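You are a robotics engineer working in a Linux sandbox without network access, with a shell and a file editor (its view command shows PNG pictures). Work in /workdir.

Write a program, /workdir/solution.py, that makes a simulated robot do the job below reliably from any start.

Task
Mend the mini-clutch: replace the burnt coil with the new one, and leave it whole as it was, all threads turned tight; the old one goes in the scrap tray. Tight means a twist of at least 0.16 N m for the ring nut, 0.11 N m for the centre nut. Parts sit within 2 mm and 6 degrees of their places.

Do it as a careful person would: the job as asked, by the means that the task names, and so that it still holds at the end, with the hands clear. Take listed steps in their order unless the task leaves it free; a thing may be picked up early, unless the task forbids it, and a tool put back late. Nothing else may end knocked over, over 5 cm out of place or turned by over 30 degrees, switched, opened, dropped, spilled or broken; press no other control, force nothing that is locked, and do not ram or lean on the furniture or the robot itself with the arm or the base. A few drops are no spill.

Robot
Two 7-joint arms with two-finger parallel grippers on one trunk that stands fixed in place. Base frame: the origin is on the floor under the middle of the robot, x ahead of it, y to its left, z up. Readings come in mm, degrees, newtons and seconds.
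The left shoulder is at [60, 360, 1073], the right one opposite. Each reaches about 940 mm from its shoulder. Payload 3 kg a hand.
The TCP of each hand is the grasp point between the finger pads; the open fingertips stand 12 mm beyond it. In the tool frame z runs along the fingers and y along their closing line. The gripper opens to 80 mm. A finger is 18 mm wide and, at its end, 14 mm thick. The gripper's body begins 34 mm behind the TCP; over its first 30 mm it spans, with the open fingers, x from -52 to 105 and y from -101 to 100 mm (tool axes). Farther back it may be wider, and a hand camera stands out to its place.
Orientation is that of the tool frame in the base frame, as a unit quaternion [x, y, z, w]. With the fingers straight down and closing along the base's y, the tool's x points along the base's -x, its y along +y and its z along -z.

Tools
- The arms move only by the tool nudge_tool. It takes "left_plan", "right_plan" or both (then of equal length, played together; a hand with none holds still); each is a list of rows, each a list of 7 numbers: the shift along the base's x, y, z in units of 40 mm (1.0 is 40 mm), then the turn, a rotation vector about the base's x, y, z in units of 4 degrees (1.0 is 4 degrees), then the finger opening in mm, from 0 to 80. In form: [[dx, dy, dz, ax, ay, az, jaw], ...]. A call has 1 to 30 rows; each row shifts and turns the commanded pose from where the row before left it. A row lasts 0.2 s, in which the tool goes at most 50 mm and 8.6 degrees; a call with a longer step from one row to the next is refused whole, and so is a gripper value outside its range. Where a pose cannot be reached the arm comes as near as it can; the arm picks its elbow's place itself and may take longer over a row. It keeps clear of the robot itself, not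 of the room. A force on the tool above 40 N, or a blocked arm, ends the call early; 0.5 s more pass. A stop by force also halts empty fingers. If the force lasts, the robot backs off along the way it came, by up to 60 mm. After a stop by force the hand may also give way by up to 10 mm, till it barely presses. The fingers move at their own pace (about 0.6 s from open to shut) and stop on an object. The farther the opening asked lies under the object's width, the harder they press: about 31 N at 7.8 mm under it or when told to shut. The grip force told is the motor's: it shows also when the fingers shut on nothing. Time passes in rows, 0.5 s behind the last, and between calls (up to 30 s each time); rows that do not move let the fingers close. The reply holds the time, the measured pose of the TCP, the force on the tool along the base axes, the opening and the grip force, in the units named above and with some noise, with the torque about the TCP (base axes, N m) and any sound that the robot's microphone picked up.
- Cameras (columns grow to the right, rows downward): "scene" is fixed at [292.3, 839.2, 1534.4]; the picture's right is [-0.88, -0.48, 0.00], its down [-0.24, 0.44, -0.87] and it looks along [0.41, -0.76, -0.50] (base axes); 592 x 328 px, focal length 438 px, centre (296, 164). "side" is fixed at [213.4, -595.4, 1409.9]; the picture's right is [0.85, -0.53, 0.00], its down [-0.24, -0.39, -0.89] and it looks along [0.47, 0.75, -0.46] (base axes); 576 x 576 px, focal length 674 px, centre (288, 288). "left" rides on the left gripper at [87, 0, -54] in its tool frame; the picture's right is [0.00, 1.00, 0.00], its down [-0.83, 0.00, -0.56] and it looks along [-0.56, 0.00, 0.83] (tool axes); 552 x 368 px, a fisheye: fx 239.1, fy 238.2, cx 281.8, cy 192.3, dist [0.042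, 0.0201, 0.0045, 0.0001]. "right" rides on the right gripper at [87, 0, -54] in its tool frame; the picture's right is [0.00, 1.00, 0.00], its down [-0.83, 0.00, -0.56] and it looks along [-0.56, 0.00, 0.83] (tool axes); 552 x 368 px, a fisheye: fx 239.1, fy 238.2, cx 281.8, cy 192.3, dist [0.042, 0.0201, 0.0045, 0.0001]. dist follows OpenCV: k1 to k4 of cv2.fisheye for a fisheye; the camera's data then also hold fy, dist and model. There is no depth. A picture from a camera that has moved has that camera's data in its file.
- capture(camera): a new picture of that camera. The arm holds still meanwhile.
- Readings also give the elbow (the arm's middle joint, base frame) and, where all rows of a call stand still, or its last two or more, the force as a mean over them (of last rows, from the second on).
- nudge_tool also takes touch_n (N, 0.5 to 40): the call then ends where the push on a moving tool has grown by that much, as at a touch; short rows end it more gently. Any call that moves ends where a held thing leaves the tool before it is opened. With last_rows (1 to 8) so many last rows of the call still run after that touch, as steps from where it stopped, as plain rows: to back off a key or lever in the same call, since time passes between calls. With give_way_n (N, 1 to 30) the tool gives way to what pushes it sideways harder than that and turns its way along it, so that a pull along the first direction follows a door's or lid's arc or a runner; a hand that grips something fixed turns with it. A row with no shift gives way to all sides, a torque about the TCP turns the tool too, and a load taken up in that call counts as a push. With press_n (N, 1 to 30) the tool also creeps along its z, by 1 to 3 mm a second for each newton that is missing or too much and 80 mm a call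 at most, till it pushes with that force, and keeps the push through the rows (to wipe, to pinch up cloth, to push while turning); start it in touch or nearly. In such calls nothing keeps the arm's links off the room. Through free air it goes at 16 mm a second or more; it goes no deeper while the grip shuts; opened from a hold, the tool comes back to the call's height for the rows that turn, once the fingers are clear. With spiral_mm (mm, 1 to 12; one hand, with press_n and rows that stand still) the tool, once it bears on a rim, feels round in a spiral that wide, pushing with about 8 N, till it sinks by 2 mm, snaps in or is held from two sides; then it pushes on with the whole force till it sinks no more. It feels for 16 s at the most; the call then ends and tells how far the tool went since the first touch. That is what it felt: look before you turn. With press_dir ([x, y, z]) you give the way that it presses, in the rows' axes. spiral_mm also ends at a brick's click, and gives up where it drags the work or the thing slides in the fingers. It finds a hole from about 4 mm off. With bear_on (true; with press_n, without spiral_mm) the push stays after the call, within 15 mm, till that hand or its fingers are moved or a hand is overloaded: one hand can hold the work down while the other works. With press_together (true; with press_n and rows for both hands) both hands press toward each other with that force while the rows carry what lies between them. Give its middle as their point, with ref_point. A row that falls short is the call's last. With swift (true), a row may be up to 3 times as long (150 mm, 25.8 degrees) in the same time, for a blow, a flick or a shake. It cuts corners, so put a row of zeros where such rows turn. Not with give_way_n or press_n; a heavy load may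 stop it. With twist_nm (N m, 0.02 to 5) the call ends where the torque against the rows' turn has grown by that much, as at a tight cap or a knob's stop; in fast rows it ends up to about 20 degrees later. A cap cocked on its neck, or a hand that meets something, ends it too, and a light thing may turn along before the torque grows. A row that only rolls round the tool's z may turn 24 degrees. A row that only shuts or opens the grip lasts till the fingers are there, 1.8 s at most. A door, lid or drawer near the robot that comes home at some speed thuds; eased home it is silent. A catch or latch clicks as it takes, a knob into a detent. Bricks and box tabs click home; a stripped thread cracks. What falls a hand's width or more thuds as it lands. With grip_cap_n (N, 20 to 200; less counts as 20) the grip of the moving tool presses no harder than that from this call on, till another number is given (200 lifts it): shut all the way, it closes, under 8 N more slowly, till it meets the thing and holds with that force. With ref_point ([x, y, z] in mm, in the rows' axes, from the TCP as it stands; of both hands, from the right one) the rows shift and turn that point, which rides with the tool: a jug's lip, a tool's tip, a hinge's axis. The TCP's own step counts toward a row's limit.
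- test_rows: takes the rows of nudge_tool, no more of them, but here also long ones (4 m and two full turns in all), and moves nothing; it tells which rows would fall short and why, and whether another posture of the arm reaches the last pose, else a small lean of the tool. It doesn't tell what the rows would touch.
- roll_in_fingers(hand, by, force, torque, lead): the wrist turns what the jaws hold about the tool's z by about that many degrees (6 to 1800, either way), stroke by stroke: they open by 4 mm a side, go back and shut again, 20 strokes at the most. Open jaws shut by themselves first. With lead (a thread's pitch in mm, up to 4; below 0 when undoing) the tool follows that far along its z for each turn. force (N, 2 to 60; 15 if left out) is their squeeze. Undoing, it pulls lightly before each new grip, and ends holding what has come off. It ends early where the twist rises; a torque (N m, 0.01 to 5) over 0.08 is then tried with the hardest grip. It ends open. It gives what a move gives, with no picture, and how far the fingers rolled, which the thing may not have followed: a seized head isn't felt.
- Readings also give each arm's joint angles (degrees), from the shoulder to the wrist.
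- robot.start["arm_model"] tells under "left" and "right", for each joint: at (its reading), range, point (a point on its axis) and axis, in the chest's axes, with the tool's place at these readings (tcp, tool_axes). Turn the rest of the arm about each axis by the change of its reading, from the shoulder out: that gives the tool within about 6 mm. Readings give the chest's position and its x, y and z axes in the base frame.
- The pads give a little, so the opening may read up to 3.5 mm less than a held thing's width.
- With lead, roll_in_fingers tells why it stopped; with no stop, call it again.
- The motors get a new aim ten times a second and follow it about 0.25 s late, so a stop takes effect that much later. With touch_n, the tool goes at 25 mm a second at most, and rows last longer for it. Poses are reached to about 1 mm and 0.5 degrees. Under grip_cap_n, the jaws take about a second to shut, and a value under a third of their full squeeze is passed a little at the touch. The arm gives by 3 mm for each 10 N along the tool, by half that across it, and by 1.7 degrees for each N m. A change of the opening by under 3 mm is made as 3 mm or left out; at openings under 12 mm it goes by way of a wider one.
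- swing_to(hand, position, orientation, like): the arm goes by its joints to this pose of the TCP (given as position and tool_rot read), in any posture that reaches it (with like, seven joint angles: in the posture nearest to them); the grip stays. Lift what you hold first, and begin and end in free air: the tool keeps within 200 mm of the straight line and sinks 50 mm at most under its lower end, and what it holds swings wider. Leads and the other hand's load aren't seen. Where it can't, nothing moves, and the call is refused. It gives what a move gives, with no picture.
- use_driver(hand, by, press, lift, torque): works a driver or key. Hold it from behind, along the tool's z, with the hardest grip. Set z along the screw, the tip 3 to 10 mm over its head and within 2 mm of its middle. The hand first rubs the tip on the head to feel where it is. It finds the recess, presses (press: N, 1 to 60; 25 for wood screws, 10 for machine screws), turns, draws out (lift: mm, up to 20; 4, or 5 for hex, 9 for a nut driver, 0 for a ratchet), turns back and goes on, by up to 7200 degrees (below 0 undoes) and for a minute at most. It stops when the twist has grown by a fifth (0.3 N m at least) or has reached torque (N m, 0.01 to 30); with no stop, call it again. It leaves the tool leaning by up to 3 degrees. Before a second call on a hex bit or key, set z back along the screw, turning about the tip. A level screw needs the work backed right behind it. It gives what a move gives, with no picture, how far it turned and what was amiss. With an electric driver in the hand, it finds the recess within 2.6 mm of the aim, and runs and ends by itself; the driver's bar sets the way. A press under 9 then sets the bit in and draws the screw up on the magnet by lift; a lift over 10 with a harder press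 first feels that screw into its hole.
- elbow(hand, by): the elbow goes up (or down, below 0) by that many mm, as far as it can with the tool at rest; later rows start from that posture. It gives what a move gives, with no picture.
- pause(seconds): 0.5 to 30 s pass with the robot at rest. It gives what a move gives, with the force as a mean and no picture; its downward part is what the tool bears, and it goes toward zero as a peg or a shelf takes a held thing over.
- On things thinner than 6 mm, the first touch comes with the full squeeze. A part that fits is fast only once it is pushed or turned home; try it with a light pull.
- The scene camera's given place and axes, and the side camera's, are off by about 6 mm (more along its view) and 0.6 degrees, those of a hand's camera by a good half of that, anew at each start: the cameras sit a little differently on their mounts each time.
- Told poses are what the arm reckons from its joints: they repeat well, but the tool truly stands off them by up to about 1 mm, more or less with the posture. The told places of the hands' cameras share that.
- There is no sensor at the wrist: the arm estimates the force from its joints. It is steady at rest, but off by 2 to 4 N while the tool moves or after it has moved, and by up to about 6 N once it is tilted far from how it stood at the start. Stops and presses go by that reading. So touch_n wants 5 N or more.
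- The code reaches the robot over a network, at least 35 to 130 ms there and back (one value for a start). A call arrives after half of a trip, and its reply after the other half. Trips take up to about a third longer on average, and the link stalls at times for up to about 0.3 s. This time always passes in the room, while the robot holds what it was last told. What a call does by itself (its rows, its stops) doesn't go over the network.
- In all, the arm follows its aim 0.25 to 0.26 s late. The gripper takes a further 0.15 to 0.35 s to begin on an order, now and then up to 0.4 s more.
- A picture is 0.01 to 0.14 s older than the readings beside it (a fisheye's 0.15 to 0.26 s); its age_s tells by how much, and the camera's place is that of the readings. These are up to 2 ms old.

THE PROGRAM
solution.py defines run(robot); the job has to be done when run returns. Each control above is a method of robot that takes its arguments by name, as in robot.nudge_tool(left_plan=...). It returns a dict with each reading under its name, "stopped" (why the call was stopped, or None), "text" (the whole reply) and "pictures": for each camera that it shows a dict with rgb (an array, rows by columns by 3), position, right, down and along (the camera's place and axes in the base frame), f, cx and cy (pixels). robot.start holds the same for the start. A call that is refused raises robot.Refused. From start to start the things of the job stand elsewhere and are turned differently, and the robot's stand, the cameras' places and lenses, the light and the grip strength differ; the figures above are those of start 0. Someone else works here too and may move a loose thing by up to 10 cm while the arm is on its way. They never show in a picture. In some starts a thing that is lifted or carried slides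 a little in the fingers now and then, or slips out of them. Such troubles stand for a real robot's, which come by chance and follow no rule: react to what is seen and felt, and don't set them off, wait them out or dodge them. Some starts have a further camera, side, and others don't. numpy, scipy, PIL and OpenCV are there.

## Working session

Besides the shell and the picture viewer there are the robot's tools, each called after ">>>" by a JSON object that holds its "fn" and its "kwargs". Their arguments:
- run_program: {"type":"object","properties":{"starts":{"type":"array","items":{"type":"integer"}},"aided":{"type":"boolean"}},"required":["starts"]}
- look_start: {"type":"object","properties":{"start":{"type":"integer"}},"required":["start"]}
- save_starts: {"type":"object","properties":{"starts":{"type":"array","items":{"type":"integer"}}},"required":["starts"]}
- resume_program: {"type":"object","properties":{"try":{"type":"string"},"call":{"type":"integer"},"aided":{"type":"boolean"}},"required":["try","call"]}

Start 0 reads:
time: 0.0
left_position: [469.9, 260.6, 1262.2]
left_tool_rot: [0.0, 1.0, 0.0, 0.0]
left_force: [0.0, -0.1, 0.0]
left_wrist_torque: [0.01, 0.0, 0.0]
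left_grip_width: 80.0
left_grasp_force: 0.0
left_joint angles: [7.7, -23.9, 4.5, 115.0, 1.8, 88.8, 11.8]
left_elbow: [6.9, 360.9, 1395.0]
right_position: [467.8, -129.2, 1305.0]
right_tool_rot: [0.0, 1.0, 0.0, 0.0]
right_force: [0.0, 0.0, 0.0]
right_wrist_torque: [-0.01, 0.0, 0.0]
right_grip_width: 80.0
right_grasp_force: 0.0
right_joint angles: [19.5, -14.0, 8.4, 99.4, 2.0, 94.5, 27.8]
right_elbow: [58.0, -348.1, 1398.7]
chest position: [0.0, 0.2, 1073.0]
chest axes: [[1.0, 0.0, 0.0], [0.0, 1.0, 0.0], [0.0, 0.0, 1.0]]
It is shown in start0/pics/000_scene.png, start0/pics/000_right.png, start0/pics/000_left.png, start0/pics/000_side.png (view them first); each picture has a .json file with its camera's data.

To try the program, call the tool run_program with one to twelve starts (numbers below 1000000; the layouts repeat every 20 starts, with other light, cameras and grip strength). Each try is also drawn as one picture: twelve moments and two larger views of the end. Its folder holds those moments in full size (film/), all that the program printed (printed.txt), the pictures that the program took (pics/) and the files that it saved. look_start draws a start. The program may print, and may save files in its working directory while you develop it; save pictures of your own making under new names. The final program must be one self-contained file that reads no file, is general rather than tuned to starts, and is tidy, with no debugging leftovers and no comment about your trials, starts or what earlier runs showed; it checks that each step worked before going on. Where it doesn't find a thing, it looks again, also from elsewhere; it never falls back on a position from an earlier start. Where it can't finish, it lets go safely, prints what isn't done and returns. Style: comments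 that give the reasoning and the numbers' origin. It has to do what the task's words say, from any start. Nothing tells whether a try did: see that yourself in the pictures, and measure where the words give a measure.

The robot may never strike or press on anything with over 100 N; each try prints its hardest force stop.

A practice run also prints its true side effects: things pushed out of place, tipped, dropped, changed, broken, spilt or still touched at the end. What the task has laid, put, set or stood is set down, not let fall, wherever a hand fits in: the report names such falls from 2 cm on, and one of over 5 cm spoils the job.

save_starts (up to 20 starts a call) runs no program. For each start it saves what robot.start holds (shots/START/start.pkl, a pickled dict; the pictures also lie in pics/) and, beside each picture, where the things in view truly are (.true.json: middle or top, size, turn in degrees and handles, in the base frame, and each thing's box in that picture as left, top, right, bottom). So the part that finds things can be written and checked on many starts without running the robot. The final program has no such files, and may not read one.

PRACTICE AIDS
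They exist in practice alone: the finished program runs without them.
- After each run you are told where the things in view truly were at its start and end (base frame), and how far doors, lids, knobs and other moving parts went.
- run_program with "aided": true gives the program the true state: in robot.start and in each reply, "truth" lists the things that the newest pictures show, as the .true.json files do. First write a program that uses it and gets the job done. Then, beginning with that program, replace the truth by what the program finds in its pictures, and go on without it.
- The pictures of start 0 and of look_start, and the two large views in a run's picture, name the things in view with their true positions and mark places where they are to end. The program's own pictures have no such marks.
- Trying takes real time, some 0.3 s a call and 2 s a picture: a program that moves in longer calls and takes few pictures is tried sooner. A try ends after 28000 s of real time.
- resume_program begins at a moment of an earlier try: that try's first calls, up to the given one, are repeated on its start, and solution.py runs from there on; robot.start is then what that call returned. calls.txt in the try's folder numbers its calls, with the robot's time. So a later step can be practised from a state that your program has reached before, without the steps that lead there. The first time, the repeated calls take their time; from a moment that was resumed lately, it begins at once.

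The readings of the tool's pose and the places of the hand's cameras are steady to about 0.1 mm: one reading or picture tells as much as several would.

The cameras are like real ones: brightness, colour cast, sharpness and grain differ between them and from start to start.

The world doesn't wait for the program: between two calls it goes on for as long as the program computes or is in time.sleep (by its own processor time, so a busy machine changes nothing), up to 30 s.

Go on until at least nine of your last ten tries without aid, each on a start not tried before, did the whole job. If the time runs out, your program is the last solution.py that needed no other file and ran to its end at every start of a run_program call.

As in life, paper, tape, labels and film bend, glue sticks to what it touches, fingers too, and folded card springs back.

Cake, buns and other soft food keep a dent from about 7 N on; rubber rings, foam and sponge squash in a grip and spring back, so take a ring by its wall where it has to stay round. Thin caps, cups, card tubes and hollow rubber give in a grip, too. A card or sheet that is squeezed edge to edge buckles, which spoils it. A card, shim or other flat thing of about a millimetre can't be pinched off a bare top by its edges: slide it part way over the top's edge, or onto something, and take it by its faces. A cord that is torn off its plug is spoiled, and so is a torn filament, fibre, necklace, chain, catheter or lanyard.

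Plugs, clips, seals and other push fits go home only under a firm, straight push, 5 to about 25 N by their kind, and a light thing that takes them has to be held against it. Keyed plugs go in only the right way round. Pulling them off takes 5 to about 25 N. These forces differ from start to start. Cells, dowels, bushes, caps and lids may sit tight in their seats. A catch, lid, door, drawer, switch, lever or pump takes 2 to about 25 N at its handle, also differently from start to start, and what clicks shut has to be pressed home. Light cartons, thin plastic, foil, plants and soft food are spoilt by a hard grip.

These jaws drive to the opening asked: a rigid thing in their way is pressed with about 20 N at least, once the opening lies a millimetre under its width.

```bash
cd /workdir; ls -laR . | head -50; cat start0/pics/*.json; nproc; free -g; python3 -c "import sys,numpy,scipy,cv2,PIL;print(sys.version,numpy.__version__,scipy.__version__,cv2.__version__,PIL.__version__)"; pip list 2>/dev/null
```

```text
.:
total 16
drwxr-xr-x  4 agent agent 4096 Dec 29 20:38 .
drwxr-xr-x 22 root  root  4096 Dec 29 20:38 ..
drwxr-xr-x  2 agent agent 4096 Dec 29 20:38 pics
drwxr-xr-x  3 agent agent 4096 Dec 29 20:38 start0

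./pics:
total 8
drwxr-xr-x 2 agent agent 4096 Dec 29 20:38 .
drwxr-xr-x 4 agent agent 4096 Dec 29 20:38 ..

./start0:
total 12
drwxr-xr-x 3 agent agent 4096 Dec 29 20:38 .
drwxr-xr-x 4 agent agent 4096 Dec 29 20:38 ..
drwxr-xr-x 2 agent agent 4096 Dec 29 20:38 pics

./start0/pics:
total 1336
drwxr-xr-x 2 agent agent   4096 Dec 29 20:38 .
drwxr-xr-x 3 agent agent   4096 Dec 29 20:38 ..
-rw-r--r-- 1 agent agent    267 Jan  1  1970 000_left.json
-rw-r--r-- 1 agent agent 275962 Jan  1  1970 000_left.png
-rw-r--r-- 1 agent agent    268 Jan  1  1970 000_right.json
-rw-r--r-- 1 agent agent 277335 Jan  1  1970 000_right.png
-rw-r--r-- 1 agent agent    194 Jan  1  1970 000_scene.json
-rw-r--r-- 1 agent agent 307086 Jan  1  1970 000_scene.png
-rw-r--r-- 1 agent agent    195 Jan  1  1970 000_side.json
-rw-r--r-- 1 agent agent 475996 Jan  1  1970 000_side.png
{"position": [382.9, 261.6, 1316.4], "right": [-0.0009, 1.0, 0.0001], "down": [0.8277, 0.0007, 0.5611], "along": [0.5611, 0.0006, -0.8277], "f": 239.1, "cx": 281.8, "cy": 192.3, "fy": 238.2, "dist": [0.042, 0.0201, 0.0045, 0.0001], "model": "fisheye", "age_s": 0.183}{"position": [381.5, -128.6, 1357.9], "right": [-0.0007, 1.0, 0.0001], "down": [0.8276, 0.0006, 0.5613], "along": [0.5613, 0.0004, -0.8276], "f": 239.1, "cx": 281.8, "cy": 192.3, "fy": 238.2, "dist": [0.042, 0.0201, 0.0045, 0.0001], "model": "fisheye", "age_s": 0.235}{"position": [292.3, 839.2, 1534.4], "right": [-0.8778, -0.479, 0.0], "down": [-0.2395, 0.439, -0.866], "along": [0.4148, -0.7602, -0.5001], "f": 438.4, "cx": 296.0, "cy": 164.0, "age_s": 0.122}{"position": [213.4, -595.4, 1409.9], "right": [0.8488, -0.5288, 0.0], "down": [-0.244, -0.3916, -0.8872], "along": [0.4691, 0.753, -0.4613], "f": 673.5, "cx": 288.0, "cy": 288.0, "age_s": 0.125}2
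               total        used        free      shared  buff/cache   available
Mem:               3           0           3           0           0           3
Swap:              0           0           0
3.13.15 (main, Aug  5 2026, 12:25:43) [GCC 15.3.0] 2.3.5 1.16.1 4.12.0 12.3.0
```

View /workdir/start0/pics/000_scene.png

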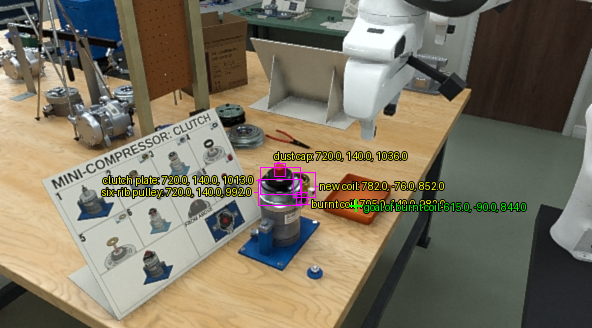

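View /workdir/start0/pics/000_right.png

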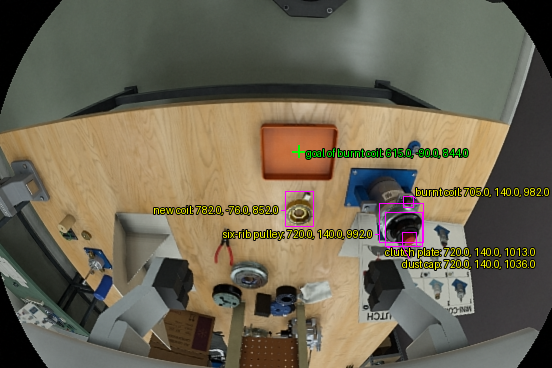

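View /workdir/start0/pics/000_left.png

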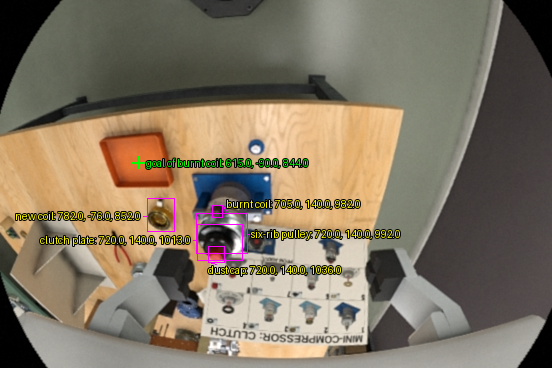

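View /workdir/start0/pics/000_side.png

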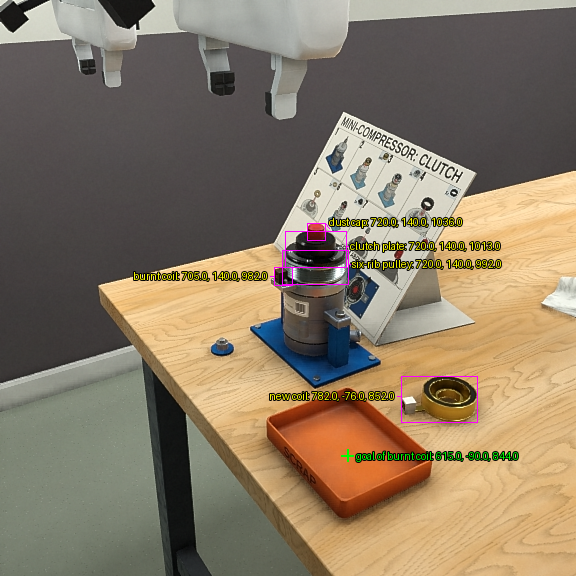

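>>> {"fn": "save_starts", "kwargs": {"starts": [0,1,2,3,4,5,6,7,8,9,10,11,12,13,14,15,16,17,18,19]}}

```text
shots/0: start.pkl, pics/000_scene.true.json, pics/000_right.true.json, pics/000_left.true.json, pics/000_side.true.json
shots/1: start.pkl, pics/000_scene.true.json, pics/000_right.true.json, pics/000_left.true.json, pics/000_side.true.json
shots/2: start.pkl, pics/000_scene.true.json, pics/000_right.true.json, pics/000_left.true.json, pics/000_side.true.json
shots/3: start.pkl, pics/000_scene.true.json, pics/000_right.true.json, pics/000_left.true.json, pics/000_side.true.json
shots/4: start.pkl, pics/000_scene.true.json, pics/000_right.true.json, pics/000_left.true.json, pics/000_side.true.json
shots/5: start.pkl, pics/000_scene.true.json, pics/000_right.true.json, pics/000_left.true.json, pics/000_side.true.json
shots/6: start.pkl, pics/000_scene.true.json, pics/000_right.true.json, pics/000_left.true.json, pics/000_side.true.json
shots/7: start.pkl, pics/000_scene.true.json, pics/000_right.true.json, pics/000_left.true.json, pics/000_side.true.json
shots/8: start.pkl, pics/000_scene.true.json, pics/000_right.true.json, pics/000_left.true.json, pics/000_side.true.json
shots/9: start.pkl, pics/000_scene.true.json, pics/000_right.true.json, pics/000_left.true.json, pics/000_side.true.json
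shots/10: start.pkl, pics/000_scene.true.json, pics/000_right.true.json, pics/000_left.true.json, pics/000_side.true.json
shots/11: start.pkl, pics/000_scene.true.json, pics/000_right.true.json, pics/000_left.true.json, pics/000_side.true.json
shots/12: start.pkl, pics/000_scene.true.json, pics/000_right.true.json, pics/000_left.true.json, pics/000_side.true.json
shots/13: start.pkl, pics/000_scene.true.json, pics/000_right.true.json, pics/000_left.true.json, pics/000_side.true.json
shots/14: start.pkl, pics/000_scene.true.json, pics/000_right.true.json, pics/000_left.true.json, pics/000_side.true.json
shots/15: start.pkl, pics/000_scene.true.json, pics/000_right.true.json, pics/000_left.true.json, pics/000_side.true.json
shots/16: start.pkl, pics/000_scene.true.json, pics/000_right.true.json, pics/000_left.true.json, pics/000_side.true.json
shots/17: start.pkl, pics/000_scene.true.json, pics/000_right.true.json, pics/000_left.true.json, pics/000_side.true.json
shots/18: start.pkl, pics/000_scene.true.json, pics/000_right.true.json, pics/000_left.true.json, pics/000_side.true.json
shots/19: start.pkl, pics/000_scene.true.json, pics/000_right.true.json, pics/000_left.true.json, pics/000_side.true.json
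```

```bash
cd /workdir; ls shots/0 shots/0/pics; for f in shots/0/pics/*.true.json; do echo $f; cat $f; echo; done; python3 -c "
import pickle
d=pickle.load(open('shots/0/start.pkl','rb'))
for k,v in d.items():
    if k=='pictures':
        for c,p in v.items(): print(c,{a:(b if a!='rgb' else b.shape) for a,b in p.items()})
    else: print(k,':',v)
"
```

```text
shots/0:
pics
start.pkl

shots/0/pics:
000_left.json
000_left.png
000_left.true.json
000_right.json
000_right.png
000_right.true.json
000_scene.json
000_scene.png
000_scene.true.json
000_side.json
000_side.png
000_side.true.json
shots/0/pics/000_left.true.json
{"time_s": 0.0, "things": [{"name": "new coil", "centre": [782.0, -76.0, 852.0], "size": [73.0, 103.0, 24.0], "yaw": -108.0, "tilt": 0, "foot_top_z": [840.0, 864.0], "box": [147, 198, 174, 231]}, {"name": "six-rib pulley", "centre": [720.0, 140.0, 992.0], "size": [96.0, 96.0, 33.0], "yaw": -90.0, "tilt": 0, "foot_top_z": [975.0, 1008.0], "box": [196, 213, 247, 253]}, {"name": "clutch plate", "centre": [720.0, 140.0, 1013.0], "size": [88.0, 88.0, 26.0], "yaw": -90.0, "tilt": 0, "foot_top_z": [1000.0, 1026.0], "box": [197, 224, 242, 260]}, {"name": "dust cap", "centre": [720.0, 140.0, 1036.0], "size": [25.0, 25.0, 18.0], "yaw": -90.0, "tilt": 0, "foot_top_z": [1027.0, 1045.0], "box": [208, 246, 224, 262]}, {"name": "burnt coil", "centre": [705.0, 140.0, 982.0], "size": [73.0, 103.0, 24.0], "yaw": -90.0, "tilt": 0, "foot_top_z": [970.0, 994.0], "box": [212, 205, 222, 217]}, {"name": "scrap", "top": [615.0, -90.0, 844.0], "size": [164.0, 129.0], "yaw": -90.0}]}
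shots/0/pics/000_right.true.json
{"time_s": 0.0, "things": [{"name": "new coil", "centre": [782.0, -76.0, 852.0], "size": [73.0, 103.0, 24.0], "yaw": -108.0, "tilt": 0, "foot_top_z": [840.0, 864.0], "box": [285, 191, 313, 226]}, {"name": "six-rib pulley", "centre": [720.0, 140.0, 992.0], "size": [96.0, 96.0, 33.0], "yaw": -90.0, "tilt": 0, "foot_top_z": [975.0, 1008.0], "box": [379, 203, 423, 242]}, {"name": "clutch plate", "centre": [720.0, 140.0, 1013.0], "size": [88.0, 88.0, 26.0], "yaw": -90.0, "tilt": 0, "foot_top_z": [1000.0, 1026.0], "box": [385, 212, 422, 246]}, {"name": "dust cap", "centre": [720.0, 140.0, 1036.0], "size": [25.0, 25.0, 18.0], "yaw": -90.0, "tilt": 0, "foot_top_z": [1027.0, 1045.0], "box": [402, 232, 416, 246]}, {"name": "burnt coil", "centre": [705.0, 140.0, 982.0], "size": [73.0, 103.0, 24.0], "yaw": -90.0, "tilt": 0, "foot_top_z": [970.0, 994.0], "box": [403, 196, 413, 207]}, {"name": "scrap", "top": [615.0, -90.0, 844.0], "size": [164.0, 129.0], "yaw": -90.0}]}
shots/0/pics/000_scene.true.json
{"time_s": 0.0, "things": [{"name": "new coil", "centre": [782.0, -76.0, 852.0], "size": [73.0, 103.0, 24.0], "yaw": -108.0, "tilt": 0, "foot_top_z": [840.0, 864.0], "box": [293, 172, 315, 197]}, {"name": "six-rib pulley", "centre": [720.0, 140.0, 992.0], "size": [96.0, 96.0, 33.0], "yaw": -90.0, "tilt": 0, "foot_top_z": [975.0, 1008.0], "box": [258, 179, 301, 205]}, {"name": "clutch plate", "centre": [720.0, 140.0, 1013.0], "size": [88.0, 88.0, 26.0], "yaw": -90.0, "tilt": 0, "foot_top_z": [1000.0, 1026.0], "box": [260, 167, 300, 194]}, {"name": "dust cap", "centre": [720.0, 140.0, 1036.0], "size": [25.0, 25.0, 18.0], "yaw": -90.0, "tilt": 0, "foot_top_z": [1027.0, 1045.0], "box": [274, 163, 285, 176]}, {"name": "burnt coil", "centre": [705.0, 140.0, 982.0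], "size": [73.0, 103.0, 24.0], "yaw": -90.0, "tilt": 0, "foot_top_z": [970.0, 994.0], "box": [296, 192, 307, 204]}, {"name": "scrap", "top": [615.0, -90.0, 844.0], "size": [164.0, 129.0], "yaw": -90.0}]}
shots/0/pics/000_side.true.json
{"time_s": 0.0, "things": [{"name": "new coil", "centre": [782.0, -76.0, 852.0], "size": [73.0, 103.0, 24.0], "yaw": -108.0, "tilt": 0, "foot_top_z": [840.0, 864.0], "box": [401, 376, 477, 422]}, {"name": "six-rib pulley", "centre": [720.0, 140.0, 992.0], "size": [96.0, 96.0, 33.0], "yaw": -90.0, "tilt": 0, "foot_top_z": [975.0, 1008.0], "box": [282, 250, 348, 284]}, {"name": "clutch plate", "centre": [720.0, 140.0, 1013.0], "size": [88.0, 88.0, 26.0], "yaw": -90.0, "tilt": 0, "foot_top_z": [1000.0, 1026.0], "box": [285, 231, 346, 267]}, {"name": "dust cap", "centre": [720.0, 140.0, 1036.0], "size": [25.0, 25.0, 18.0], "yaw": -90.0, "tilt": 0, "foot_top_z": [1027.0, 1045.0], "box": [307, 223, 325, 240]}, {"name": "burnt coil", "centre": [705.0, 140.0, 982.0], "size": [73.0, 103.0, 24.0], "yaw": -90.0, "tilt": 0, "foot_top_z": [970.0, 994.0], "box": [274, 267, 292, 285]}, {"name": "scrap", "top": [615.0, -90.0, 844.0], "size": [164.0, 129.0], "yaw": -90.0}]}
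stopped : None
text : time: 0.0
left_position: [469.9, 260.6, 1262.2]
left_tool_rot: [0.0, 1.0, 0.0, 0.0]
left_force: [0.0, -0.1, 0.0]
left_wrist_torque: [0.01, 0.0, 0.0]
left_grip_width: 80.0
left_grasp_force: 0.0
left_joint angles: [7.7, -23.9, 4.5, 115.0, 1.8, 88.8, 11.8]
left_elbow: [6.9, 360.9, 1395.0]
right_position: [467.8, -129.2, 1305.0]
right_tool_rot: [0.0, 1.0, 0.0, 0.0]
right_force: [0.0, 0.0, 0.0]
right_wrist_torque: [-0.01, 0.0, 0.0]
right_grip_width: 80.0
right_grasp_force: 0.0
right_joint angles: [19.5, -14.0, 8.4, 99.4, 2.0, 94.5, 27.8]
right_elbow: [58.0, -348.1, 1398.7]
chest position: [0.0, 0.2, 1073.0]
chest axes: [[1.0, 0.0, 0.0], [0.0, 1.0, 0.0], [0.0, 0.0, 1.0]]
time : 0.0
left_position : [469.9, 260.6, 1262.2]
left_tool_rot : [0.0, 1.0, 0.0, 0.0]
left_force : [0.0, -0.1, 0.0]
left_wrist_torque : [0.01, 0.0, 0.0]
left_grip_width : 80.0
left_grasp_force : 0.0
left_joint angles : [7.7, -23.9, 4.5, 115.0, 1.8, 88.8, 11.8]
left_elbow : [6.9, 360.9, 1395.0]
right_position : [467.8, -129.2, 1305.0]
right_tool_rot : [0.0, 1.0, 0.0, 0.0]
right_force : [0.0, 0.0, 0.0]
right_wrist_torque : [-0.01, 0.0, 0.0]
right_grip_width : 80.0
right_grasp_force : 0.0
right_joint angles : [19.5, -14.0, 8.4, 99.4, 2.0, 94.5, 27.8]
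right_elbow : [58.0, -348.1, 1398.7]
chest position : [0.0, 0.2, 1073.0]
chest axes : [[1.0, 0.0, 0.0], [0.0, 1.0, 0.0], [0.0, 0.0, 1.0]]
scene {'position': array([ 292.3,  839.2, 1534.4]), 'right': array([-0.8778, -0.479 ,  0.    ]), 'down': array([-0.2395,  0.439 , -0.866 ]), 'along': array([ 0.4148, -0.7602, -0.5001]), 'f': 438.4, 'cx': 296.0, 'cy': 164.0, 'age_s': 0.122, 'rgb': (328, 592, 3)}
right {'position': array([ 381.5, -128.6, 1357.9]), 'right': array([-7.e-04,  1.e+00,  1.e-04]), 'down': array([8.276e-01, 6.000e-04, 5.613e-01]), 'along': array([ 5.613e-01,  4.000e-04, -8.276e-01]), 'f': 239.1, 'cx': 281.8, 'cy': 192.3, 'fy': 238.2, 'dist': array([0.042 , 0.0201, 0.0045, 0.0001]), 'model': 'fisheye', 'age_s': 0.235, 'rgb': (368, 552, 3)}
left {'position': array([ 382.9,  261.6, 1316.4]), 'right': array([-9.e-04,  1.e+00,  1.e-04]), 'down': array([8.277e-01, 7.000e-04, 5.611e-01]), 'along': array([ 5.611e-01,  6.000e-04, -8.277e-01]), 'f': 239.1, 'cx': 281.8, 'cy': 192.3, 'fy': 238.2, 'dist': array([0.042 , 0.0201, 0.0045, 0.0001]), 'model': 'fisheye', 'age_s': 0.183, 'rgb': (368, 552, 3)}
side {'position': array([ 213.4, -595.4, 1409.9]), 'right': array([ 0.8488, -0.5288,  0.    ]), 'down': array([-0.244 , -0.3916, -0.8872]), 'along': array([ 0.4691,  0.753 , -0.4613]), 'f': 673.5, 'cx': 288.0, 'cy': 288.0, 'age_s': 0.125, 'rgb': (576, 576, 3)}
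arm_model : {'left': {'at': [7.74, -23.87, 4.54, 115.04, 1.83, 88.76, 11.84], 'range': [[-164.0, 164.0], [-99.0, 99.0], [-164.0, 164.0], [6.0, 174.0], [-164.0, 164.0], [-33.0, 179.0], [-209.0, 119.0]], 'point': [[60.0, 360.0, 0.0], [60.0, 360.0, 0.0], [-66.7, 377.2, 289.0], [7.0, 360.6, 322.3], [383.9, 278.8, 396.4], [383.9, 278.8, 396.4], [470.0, 260.7, 289.4]], 'axis': [[0.0, 0.0, -1.0], [0.1347, 0.9909, 0.0], [0.4009, -0.0545, -0.9145], [0.206, 0.978, 0.032], [-0.9784, 0.2054, 0.0216], [0.2054, 0.9787, 0.0001], [0.0, -0.0001, 1.0]], 'slides': [False, False, False, False, False, False, False], 'tcp': [470.0, 260.7, 189.4], 'tool_axes': [[-1.0, 0.0002, 0.0], [0.0002, 1.0, 0.0001], [0.0, 0.0001, -1.0]]}, 'right': {'at': [19.46, -14.05, 8.39, 99.38, 2.02, 94.5, 27.8], 'range': [[-164.0, 164.0], [-99.0, 99.0], [-164.0, 164.0], [6.0, 174.0], [-164.0, 164.0], [-33.0, 179.0], [-209.0, 119.0]], 'point': [[60.0, -360.0, 0.0], [60.0, -360.0, 0.0], [-12.3, -385.6, 306.5], [58.3, -347.8, 326.4], [389.9, -169.9, 438.8], [389.9, -169.9, 438.8], [467.9, -129.0, 331.8]], 'axis': [[0.0, 0.0, 1.0], [-0.3331, 0.9429, 0.0], [-0.2289, -0.0809, 0.9701], [-0.463, 0.8856, -0.0354], [0.8821, 0.4643, 0.0788], [-0.4658, 0.8849, -0.0003], [0.0003, -0.0001, -1.0]], 'slides': [False, False, False, False, False, False, False], 'tcp': [467.9, -129.0, 231.8], 'tool_axes': [[-1.0, 0.0006, -0.0003], [0.0006, 1.0, -0.0001], [0.0003, -0.0001, -1.0]]}}
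```

```bash
cd /workdir; python3 -c "
import pickle,json,glob
import numpy as np
for s in range(20):
    d=pickle.load(open(f'shots/{s}/start.pkl','rb'))
    th={}
    for f in glob.glob(f'shots/{s}/pics/*.true.json'):
        for t in json.load(open(f))['things']: th[t['name']]=t
    print(s, d['left_position'], d['right_position'], d['chest position'], list(d['pictures']))
    for k,t in th.items(): print('    ',k,t.get('centre',t.get('top')),t['size'],t['yaw'],t.get('foot_top_z'))
"
python3 -c "
from PIL import Image
for cam,n in (('side',5),('scene',4),('left',4),('right',4)):
    ims=[Image.open(f'/workdir/shots/{s}/pics/000_{cam}.png') for s in range(20)]
    w,h=ims[0].size
    for part in range(0,20,12 if cam!='side' else 9):
        sub=ims[part:part+(12 if cam!='side' else 9)]
        M=Image.new('RGB',(w*3,h*((len(sub)+2)//3)))
        for i,im in enumerate(sub): M.paste(im,((i%3)*w,(i//3)*h))
        M.save(f'/workdir/pics/m_{cam}_{part}.png')
"; ls pics
```

```text
0 [469.9, 260.6, 1262.2] [467.8, -129.2, 1305.0] [0.0, 0.2, 1073.0] ['scene', 'right', 'left', 'side']
     new coil [782.0, -76.0, 852.0] [73.0, 103.0, 24.0] -108.0 [840.0, 864.0]
     six-rib pulley [720.0, 140.0, 992.0] [96.0, 96.0, 33.0] -90.0 [975.0, 1008.0]
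     clutch plate [720.0, 140.0, 1013.0] [88.0, 88.0, 26.0] -90.0 [1000.0, 1026.0]
     dust cap [720.0, 140.0, 1036.0] [25.0, 25.0, 18.0] -90.0 [1027.0, 1045.0]
     burnt coil [705.0, 140.0, 982.0] [73.0, 103.0, 24.0] -90.0 [970.0, 994.0]
     scrap [615.0, -90.0, 844.0] [164.0, 129.0] -90.0 None
1 [489.1, 221.8, 1326.2] [610.6, -324.5, 1283.9] [0.0, -0.0, 1073.1] ['scene', 'right', 'left', 'side']
     new coil [791.0, -103.0, 852.0] [73.0, 103.0, 24.0] -96.0 [840.0, 864.0]
     six-rib pulley [720.0, 90.0, 992.0] [96.0, 96.0, 33.0] -90.0 [975.0, 1008.0]
     clutch plate [720.0, 90.0, 1013.0] [88.0, 88.0, 26.0] -90.0 [1000.0, 1026.0]
     dust cap [720.0, 90.0, 1036.0] [25.0, 25.0, 18.0] -90.0 [1027.0, 1045.0]
     burnt coil [705.0, 90.0, 982.0] [73.0, 103.0, 24.0] -90.0 [970.0, 994.0]
     scrap [615.0, -140.0, 844.0] [164.0, 129.0] -90.0 None
2 [644.8, 188.4, 1234.4] [518.3, -307.7, 1223.2] [0.0, 0.2, 1073.2] ['scene', 'right', 'left', 'side']
     new coil [783.0, -143.0, 852.0] [73.0, 103.0, 24.0] -87.0 [840.0, 864.0]
     six-rib pulley [720.0, 90.0, 992.0] [96.0, 96.0, 33.0] -90.0 [975.0, 1008.0]
     clutch plate [720.0, 90.0, 1013.0] [88.0, 88.0, 26.0] -90.0 [1000.0, 1026.0]
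     dust cap [720.0, 90.0, 1036.0] [25.0, 25.0, 18.0] -90.0 [1027.0, 1045.0]
     burnt coil [705.0, 90.0, 982.0] [73.0, 103.0, 24.0] -90.0 [970.0, 994.0]
     scrap [615.0, -140.0, 844.0] [164.0, 129.0] -90.0 None
     scrap tray [615.0, -140.0, 855.0] [170.0, 135.0, 30.0] -90.0 [840.0, 870.0]
     leaflet [961.0, 188.0, 973.0] [420.0, 193.0, 265.0] -90.0 [840.0, 1105.0]
3 [533.4, 247.3, 1240.7] [549.1, -241.8, 1278.4] [-0.1, -0.1, 1073.1] ['scene', 'right', 'left', 'side']
     new coil [767.0, -63.0, 852.0] [73.0, 103.0, 24.0] -81.0 [840.0, 864.0]
     six-rib pulley [720.0, 90.0, 992.0] [96.0, 96.0, 33.0] -90.0 [975.0, 1008.0]
     clutch plate [720.0, 90.0, 1013.0] [88.0, 88.0, 26.0] -90.0 [1000.0, 1026.0]
     dust cap [720.0, 90.0, 1036.0] [25.0, 25.0, 18.0] -90.0 [1027.0, 1045.0]
     burnt coil [705.0, 90.0, 982.0] [73.0, 103.0, 24.0] -90.0 [970.0, 994.0]
     scrap [615.0, -140.0, 844.0] [164.0, 129.0] -90.0 None
     scrap tray [615.0, -140.0, 855.0] [170.0, 135.0, 30.0] -90.0 [840.0, 870.0]
4 [585.2, 255.5, 1256.0] [601.3, -210.0, 1225.1] [0.2, 0.1, 1073.2] ['scene', 'right', 'left', 'side']
     new coil [770.0, -92.0, 852.0] [73.0, 103.0, 24.0] -101.0 [840.0, 864.0]
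     six-rib pulley [720.0, 90.0, 992.0] [96.0, 96.0, 33.0] -90.0 [975.0, 1008.0]
     clutch plate [720.0, 90.0, 1013.0] [88.0, 88.0, 26.0] -90.0 [1000.0, 1026.0]
     dust cap [720.0, 90.0, 1036.0] [25.0, 25.0, 18.0] -90.0 [1027.0, 1045.0]
     burnt coil [705.0, 90.0, 982.0] [73.0, 103.0, 24.0] -90.0 [970.0, 994.0]
     scrap [615.0, -140.0, 844.0] [164.0, 129.0] -90.0 None
     scrap tray [615.0, -140.0, 855.0] [170.0, 135.0, 30.0] -90.0 [840.0, 870.0]
5 [533.3, 172.6, 1257.4] [547.7, -255.5, 1324.5] [0.0, -0.0, 1073.1] ['scene', 'right', 'left', 'side']
     new coil [773.0, -73.0, 852.0] [73.0, 103.0, 24.0] -88.0 [840.0, 864.0]
     six-rib pulley [720.0, 90.0, 992.0] [96.0, 96.0, 33.0] -90.0 [975.0, 1008.0]
     clutch plate [720.0, 90.0, 1013.0] [88.0, 88.0, 26.0] -90.0 [1000.0, 1026.0]
     dust cap [720.0, 90.0, 1036.0] [25.0, 25.0, 18.0] -90.0 [1027.0, 1045.0]
     burnt coil [705.0, 90.0, 982.0] [73.0, 103.0, 24.0] -90.0 [970.0, 994.0]
     scrap [615.0, -140.0, 844.0] [164.0, 129.0] -90.0 None
6 [560.1, 203.9, 1298.8] [608.0, -253.0, 1268.4] [0.2, 0.0, 1073.0] ['scene', 'right', 'left', 'side']
     new coil [758.0, -65.0, 852.0] [73.0, 103.0, 24.0] -91.0 [840.0, 864.0]
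     six-rib pulley [720.0, 90.0, 992.0] [96.0, 96.0, 33.0] -90.0 [975.0, 1008.0]
     clutch plate [720.0, 90.0, 1013.0] [88.0, 88.0, 26.0] -90.0 [1000.0, 1026.0]
     dust cap [720.0, 90.0, 1036.0] [25.0, 25.0, 18.0] -90.0 [1027.0, 1045.0]
     burnt coil [705.0, 90.0, 982.0] [73.0, 103.0, 24.0] -90.0 [970.0, 994.0]
     scrap [615.0, -140.0, 844.0] [164.0, 129.0] -90.0 None
     scrap tray [615.0, -140.0, 855.0] [170.0, 135.0, 30.0] -90.0 [840.0, 870.0]
7 [494.7, 229.8, 1312.0] [499.2, -164.5, 1249.5] [-0.2, 0.1, 1072.9] ['scene', 'right', 'left', 'side']
     new coil [768.0, -64.0, 852.0] [73.0, 103.0, 24.0] -116.0 [840.0, 864.0]
     six-rib pulley [720.0, 140.0, 992.0] [96.0, 96.0, 33.0] -90.0 [975.0, 1008.0]
     clutch plate [720.0, 140.0, 1013.0] [88.0, 88.0, 26.0] -90.0 [1000.0, 1026.0]
     dust cap [720.0, 140.0, 1036.0] [25.0, 25.0, 18.0] -90.0 [1027.0, 1045.0]
     burnt coil [705.0, 140.0, 982.0] [73.0, 103.0, 24.0] -90.0 [970.0, 994.0]
     scrap [615.0, -90.0, 844.0] [164.0, 129.0] -90.0 None
     scrap tray [615.0, -90.0, 855.0] [170.0, 135.0, 30.0] -90.0 [840.0, 870.0]
8 [560.3, 314.8, 1273.3] [491.0, -198.6, 1315.1] [0.0, -0.1, 1073.1] ['scene', 'right', 'left', 'side']
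     new coil [776.0, -25.0, 852.0] [73.0, 103.0, 24.0] -91.0 [840.0, 864.0]
     six-rib pulley [720.0, 190.0, 992.0] [96.0, 96.0, 33.0] -90.0 [975.0, 1008.0]
     clutch plate [720.0, 190.0, 1013.0] [88.0, 88.0, 26.0] -90.0 [1000.0, 1026.0]
     dust cap [720.0, 190.0, 1036.0] [25.0, 25.0, 18.0] -90.0 [1027.0, 1045.0]
     burnt coil [705.0, 190.0, 982.0] [73.0, 103.0, 24.0] -90.0 [970.0, 994.0]
     scrap [615.0, -40.0, 844.0] [164.0, 129.0] -90.0 None
9 [523.8, 211.5, 1242.9] [559.7, -296.5, 1300.6] [0.2, 0.1, 1073.0] ['scene', 'right', 'left', 'side']
     new coil [765.0, -120.0, 852.0] [73.0, 103.0, 24.0] -81.0 [840.0, 864.0]
     six-rib pulley [720.0, 90.0, 992.0] [96.0, 96.0, 33.0] -90.0 [975.0, 1008.0]
     clutch plate [720.0, 90.0, 1013.0] [88.0, 88.0, 26.0] -90.0 [1000.0, 1026.0]
     dust cap [720.0, 90.0, 1036.0] [25.0, 25.0, 18.0] -90.0 [1027.0, 1045.0]
     burnt coil [705.0, 90.0, 982.0] [73.0, 103.0, 24.0] -90.0 [970.0, 994.0]
     scrap [615.0, -140.0, 844.0] [164.0, 129.0] -90.0 None
10 [554.3, 270.2, 1286.8] [585.8, -301.9, 1328.5] [0.3, -0.1, 1073.1] ['scene', 'right', 'left', 'side']
     new coil [766.0, -84.0, 852.0] [73.0, 103.0, 24.0] -96.0 [840.0, 864.0]
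     six-rib pulley [720.0, 90.0, 992.0] [96.0, 96.0, 33.0] -90.0 [975.0, 1008.0]
     clutch plate [720.0, 90.0, 1013.0] [88.0, 88.0, 26.0] -90.0 [1000.0, 1026.0]
     dust cap [720.0, 90.0, 1036.0] [25.0, 25.0, 18.0] -90.0 [1027.0, 1045.0]
     burnt coil [705.0, 90.0, 982.0] [73.0, 103.0, 24.0] -90.0 [970.0, 994.0]
     scrap [615.0, -140.0, 844.0] [164.0, 129.0] -90.0 None
11 [565.9, 144.3, 1259.6] [607.7, -323.0, 1282.0] [0.1, -0.0, 1072.9] ['scene', 'right', 'left', 'side']
     new coil [778.0, -170.0, 852.0] [73.0, 103.0, 24.0] -81.0 [840.0, 864.0]
     six-rib pulley [720.0, 40.0, 992.0] [96.0, 96.0, 33.0] -90.0 [975.0, 1008.0]
     clutch plate [720.0, 40.0, 1013.0] [88.0, 88.0, 26.0] -90.0 [1000.0, 1026.0]
     dust cap [720.0, 40.0, 1036.0] [25.0, 25.0, 18.0] -90.0 [1027.0, 1045.0]
     burnt coil [705.0, 40.0, 982.0] [73.0, 103.0, 24.0] -90.0 [970.0, 994.0]
     scrap [615.0, -190.0, 844.0] [164.0, 129.0] -90.0 None
12 [592.5, 189.3, 1225.8] [451.3, -177.2, 1325.5] [0.1, 0.1, 1072.9] ['scene', 'right', 'left', 'side']
     new coil [764.0, -109.0, 852.0] [73.0, 103.0, 24.0] -103.0 [840.0, 864.0]
     six-rib pulley [720.0, 90.0, 992.0] [96.0, 96.0, 33.0] -90.0 [975.0, 1008.0]
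     clutch plate [720.0, 90.0, 1013.0] [88.0, 88.0, 26.0] -90.0 [1000.0, 1026.0]
     dust cap [720.0, 90.0, 1036.0] [25.0, 25.0, 18.0] -90.0 [1027.0, 1045.0]
     burnt coil [705.0, 90.0, 982.0] [73.0, 103.0, 24.0] -90.0 [970.0, 994.0]
     scrap [615.0, -140.0, 844.0] [164.0, 129.0] -90.0 None
13 [557.0, 201.0, 1228.5] [528.6, -296.8, 1260.1] [0.1, 0.1, 1073.2] ['scene', 'right', 'left', 'side']
     new coil [765.0, -143.0, 852.0] [73.0, 103.0, 24.0] -87.0 [840.0, 864.0]
     six-rib pulley [720.0, 90.0, 992.0] [96.0, 96.0, 33.0] -90.0 [975.0, 1008.0]
     clutch plate [720.0, 90.0, 1013.0] [88.0, 88.0, 26.0] -90.0 [1000.0, 1026.0]
     dust cap [720.0, 90.0, 1036.0] [25.0, 25.0, 18.0] -90.0 [1027.0, 1045.0]
     burnt coil [705.0, 90.0, 982.0] [73.0, 103.0, 24.0] -90.0 [970.0, 994.0]
     scrap [615.0, -140.0, 844.0] [164.0, 129.0] -90.0 None
14 [496.6, 164.9, 1304.9] [505.9, -280.5, 1224.4] [-0.0, 0.1, 1073.1] ['scene', 'right', 'left', 'side']
     new coil [768.0, -94.0, 852.0] [73.0, 103.0, 24.0] -70.0 [840.0, 864.0]
     six-rib pulley [720.0, 90.0, 992.0] [96.0, 96.0, 33.0] -90.0 [975.0, 1008.0]
     clutch plate [720.0, 90.0, 1013.0] [88.0, 88.0, 26.0] -90.0 [1000.0, 1026.0]
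     dust cap [720.0, 90.0, 1036.0] [25.0, 25.0, 18.0] -90.0 [1027.0, 1045.0]
     burnt coil [705.0, 90.0, 982.0] [73.0, 103.0, 24.0] -90.0 [970.0, 994.0]
     scrap [615.0, -140.0, 844.0] [164.0, 129.0] -90.0 None
     scrap tray [615.0, -140.0, 855.0] [170.0, 135.0, 30.0] -90.0 [840.0, 870.0]
15 [464.6, 139.8, 1314.2] [485.4, -214.2, 1324.1] [0.0, -0.0, 1072.9] ['scene', 'right', 'left', 'side']
     new coil [784.0, -188.0, 852.0] [73.0, 103.0, 24.0] -112.0 [840.0, 864.0]
     six-rib pulley [720.0, 40.0, 992.0] [96.0, 96.0, 33.0] -90.0 [975.0, 1008.0]
     clutch plate [720.0, 40.0, 1013.0] [88.0, 88.0, 26.0] -90.0 [1000.0, 1026.0]
     dust cap [720.0, 40.0, 1036.0] [25.0, 25.0, 18.0] -90.0 [1027.0, 1045.0]
     burnt coil [705.0, 40.0, 982.0] [73.0, 103.0, 24.0] -90.0 [970.0, 994.0]
     scrap [615.0, -190.0, 844.0] [164.0, 129.0] -90.0 None
16 [551.6, 175.2, 1289.9] [596.9, -261.5, 1238.4] [0.2, 0.3, 1072.9] ['scene', 'right', 'left', 'side']
     new coil [772.0, -149.0, 852.0] [73.0, 103.0, 24.0] -113.0 [840.0, 864.0]
     six-rib pulley [720.0, 90.0, 992.0] [96.0, 96.0, 33.0] -90.0 [975.0, 1008.0]
     clutch plate [720.0, 90.0, 1013.0] [88.0, 88.0, 26.0] -90.0 [1000.0, 1026.0]
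     dust cap [720.0, 90.0, 1036.0] [25.0, 25.0, 18.0] -90.0 [1027.0, 1045.0]
     burnt coil [705.0, 90.0, 982.0] [73.0, 103.0, 24.0] -90.0 [970.0, 994.0]
     scrap [615.0, -140.0, 844.0] [164.0, 129.0] -90.0 None
     scrap tray [615.0, -140.0, 855.0] [170.0, 135.0, 30.0] -90.0 [840.0, 870.0]
17 [464.4, 140.5, 1326.7] [453.9, -172.2, 1272.2] [-0.1, -0.1, 1073.1] ['scene', 'right', 'left', 'side']
     new coil [766.0, -151.0, 852.0] [73.0, 103.0, 24.0] -91.0 [840.0, 864.0]
     six-rib pulley [720.0, 90.0, 992.0] [96.0, 96.0, 33.0] -90.0 [975.0, 1008.0]
     clutch plate [720.0, 90.0, 1013.0] [88.0, 88.0, 26.0] -90.0 [1000.0, 1026.0]
     dust cap [720.0, 90.0, 1036.0] [25.0, 25.0, 18.0] -90.0 [1027.0, 1045.0]
     burnt coil [705.0, 90.0, 982.0] [73.0, 103.0, 24.0] -90.0 [970.0, 994.0]
     scrap [615.0, -140.0, 844.0] [164.0, 129.0] -90.0 None
18 [535.5, 331.9, 1248.5] [473.6, -106.0, 1327.6] [-0.0, 0.2, 1073.0] ['scene', 'right', 'left', 'side']
     new coil [783.0, 33.0, 852.0] [73.0, 103.0, 24.0] -84.0 [840.0, 864.0]
     six-rib pulley [720.0, 190.0, 992.0] [96.0, 96.0, 33.0] -90.0 [975.0, 1008.0]
     clutch plate [720.0, 190.0, 1013.0] [88.0, 88.0, 26.0] -90.0 [1000.0, 1026.0]
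     dust cap [720.0, 190.0, 1036.0] [25.0, 25.0, 18.0] -90.0 [1027.0, 1045.0]
     burnt coil [705.0, 190.0, 982.0] [73.0, 103.0, 24.0] -90.0 [970.0, 994.0]
     scrap [615.0, -40.0, 844.0] [164.0, 129.0] -90.0 None
19 [515.0, 193.6, 1279.3] [590.4, -270.4, 1234.6] [-0.1, -0.0, 1073.1] ['scene', 'right', 'left', 'side']
     new coil [759.0, -140.0, 852.0] [73.0, 103.0, 24.0] -83.0 [840.0, 864.0]
     six-rib pulley [720.0, 90.0, 992.0] [96.0, 96.0, 33.0] -90.0 [975.0, 1008.0]
     clutch plate [720.0, 90.0, 1013.0] [88.0, 88.0, 26.0] -90.0 [1000.0, 1026.0]
     dust cap [720.0, 90.0, 1036.0] [25.0, 25.0, 18.0] -90.0 [1027.0, 1045.0]
     burnt coil [705.0, 90.0, 982.0] [73.0, 103.0, 24.0] -90.0 [970.0, 994.0]
     scrap [615.0, -140.0, 844.0] [164.0, 129.0] -90.0 None
     scrap tray [615.0, -140.0, 855.0] [170.0, 135.0, 30.0] -90.0 [840.0, 870.0]
m_left_0.png
m_left_12.png
m_right_0.png
m_right_12.png
m_scene_0.png
m_scene_12.png
m_side_0.png
m_side_18.png
m_side_9.png
```

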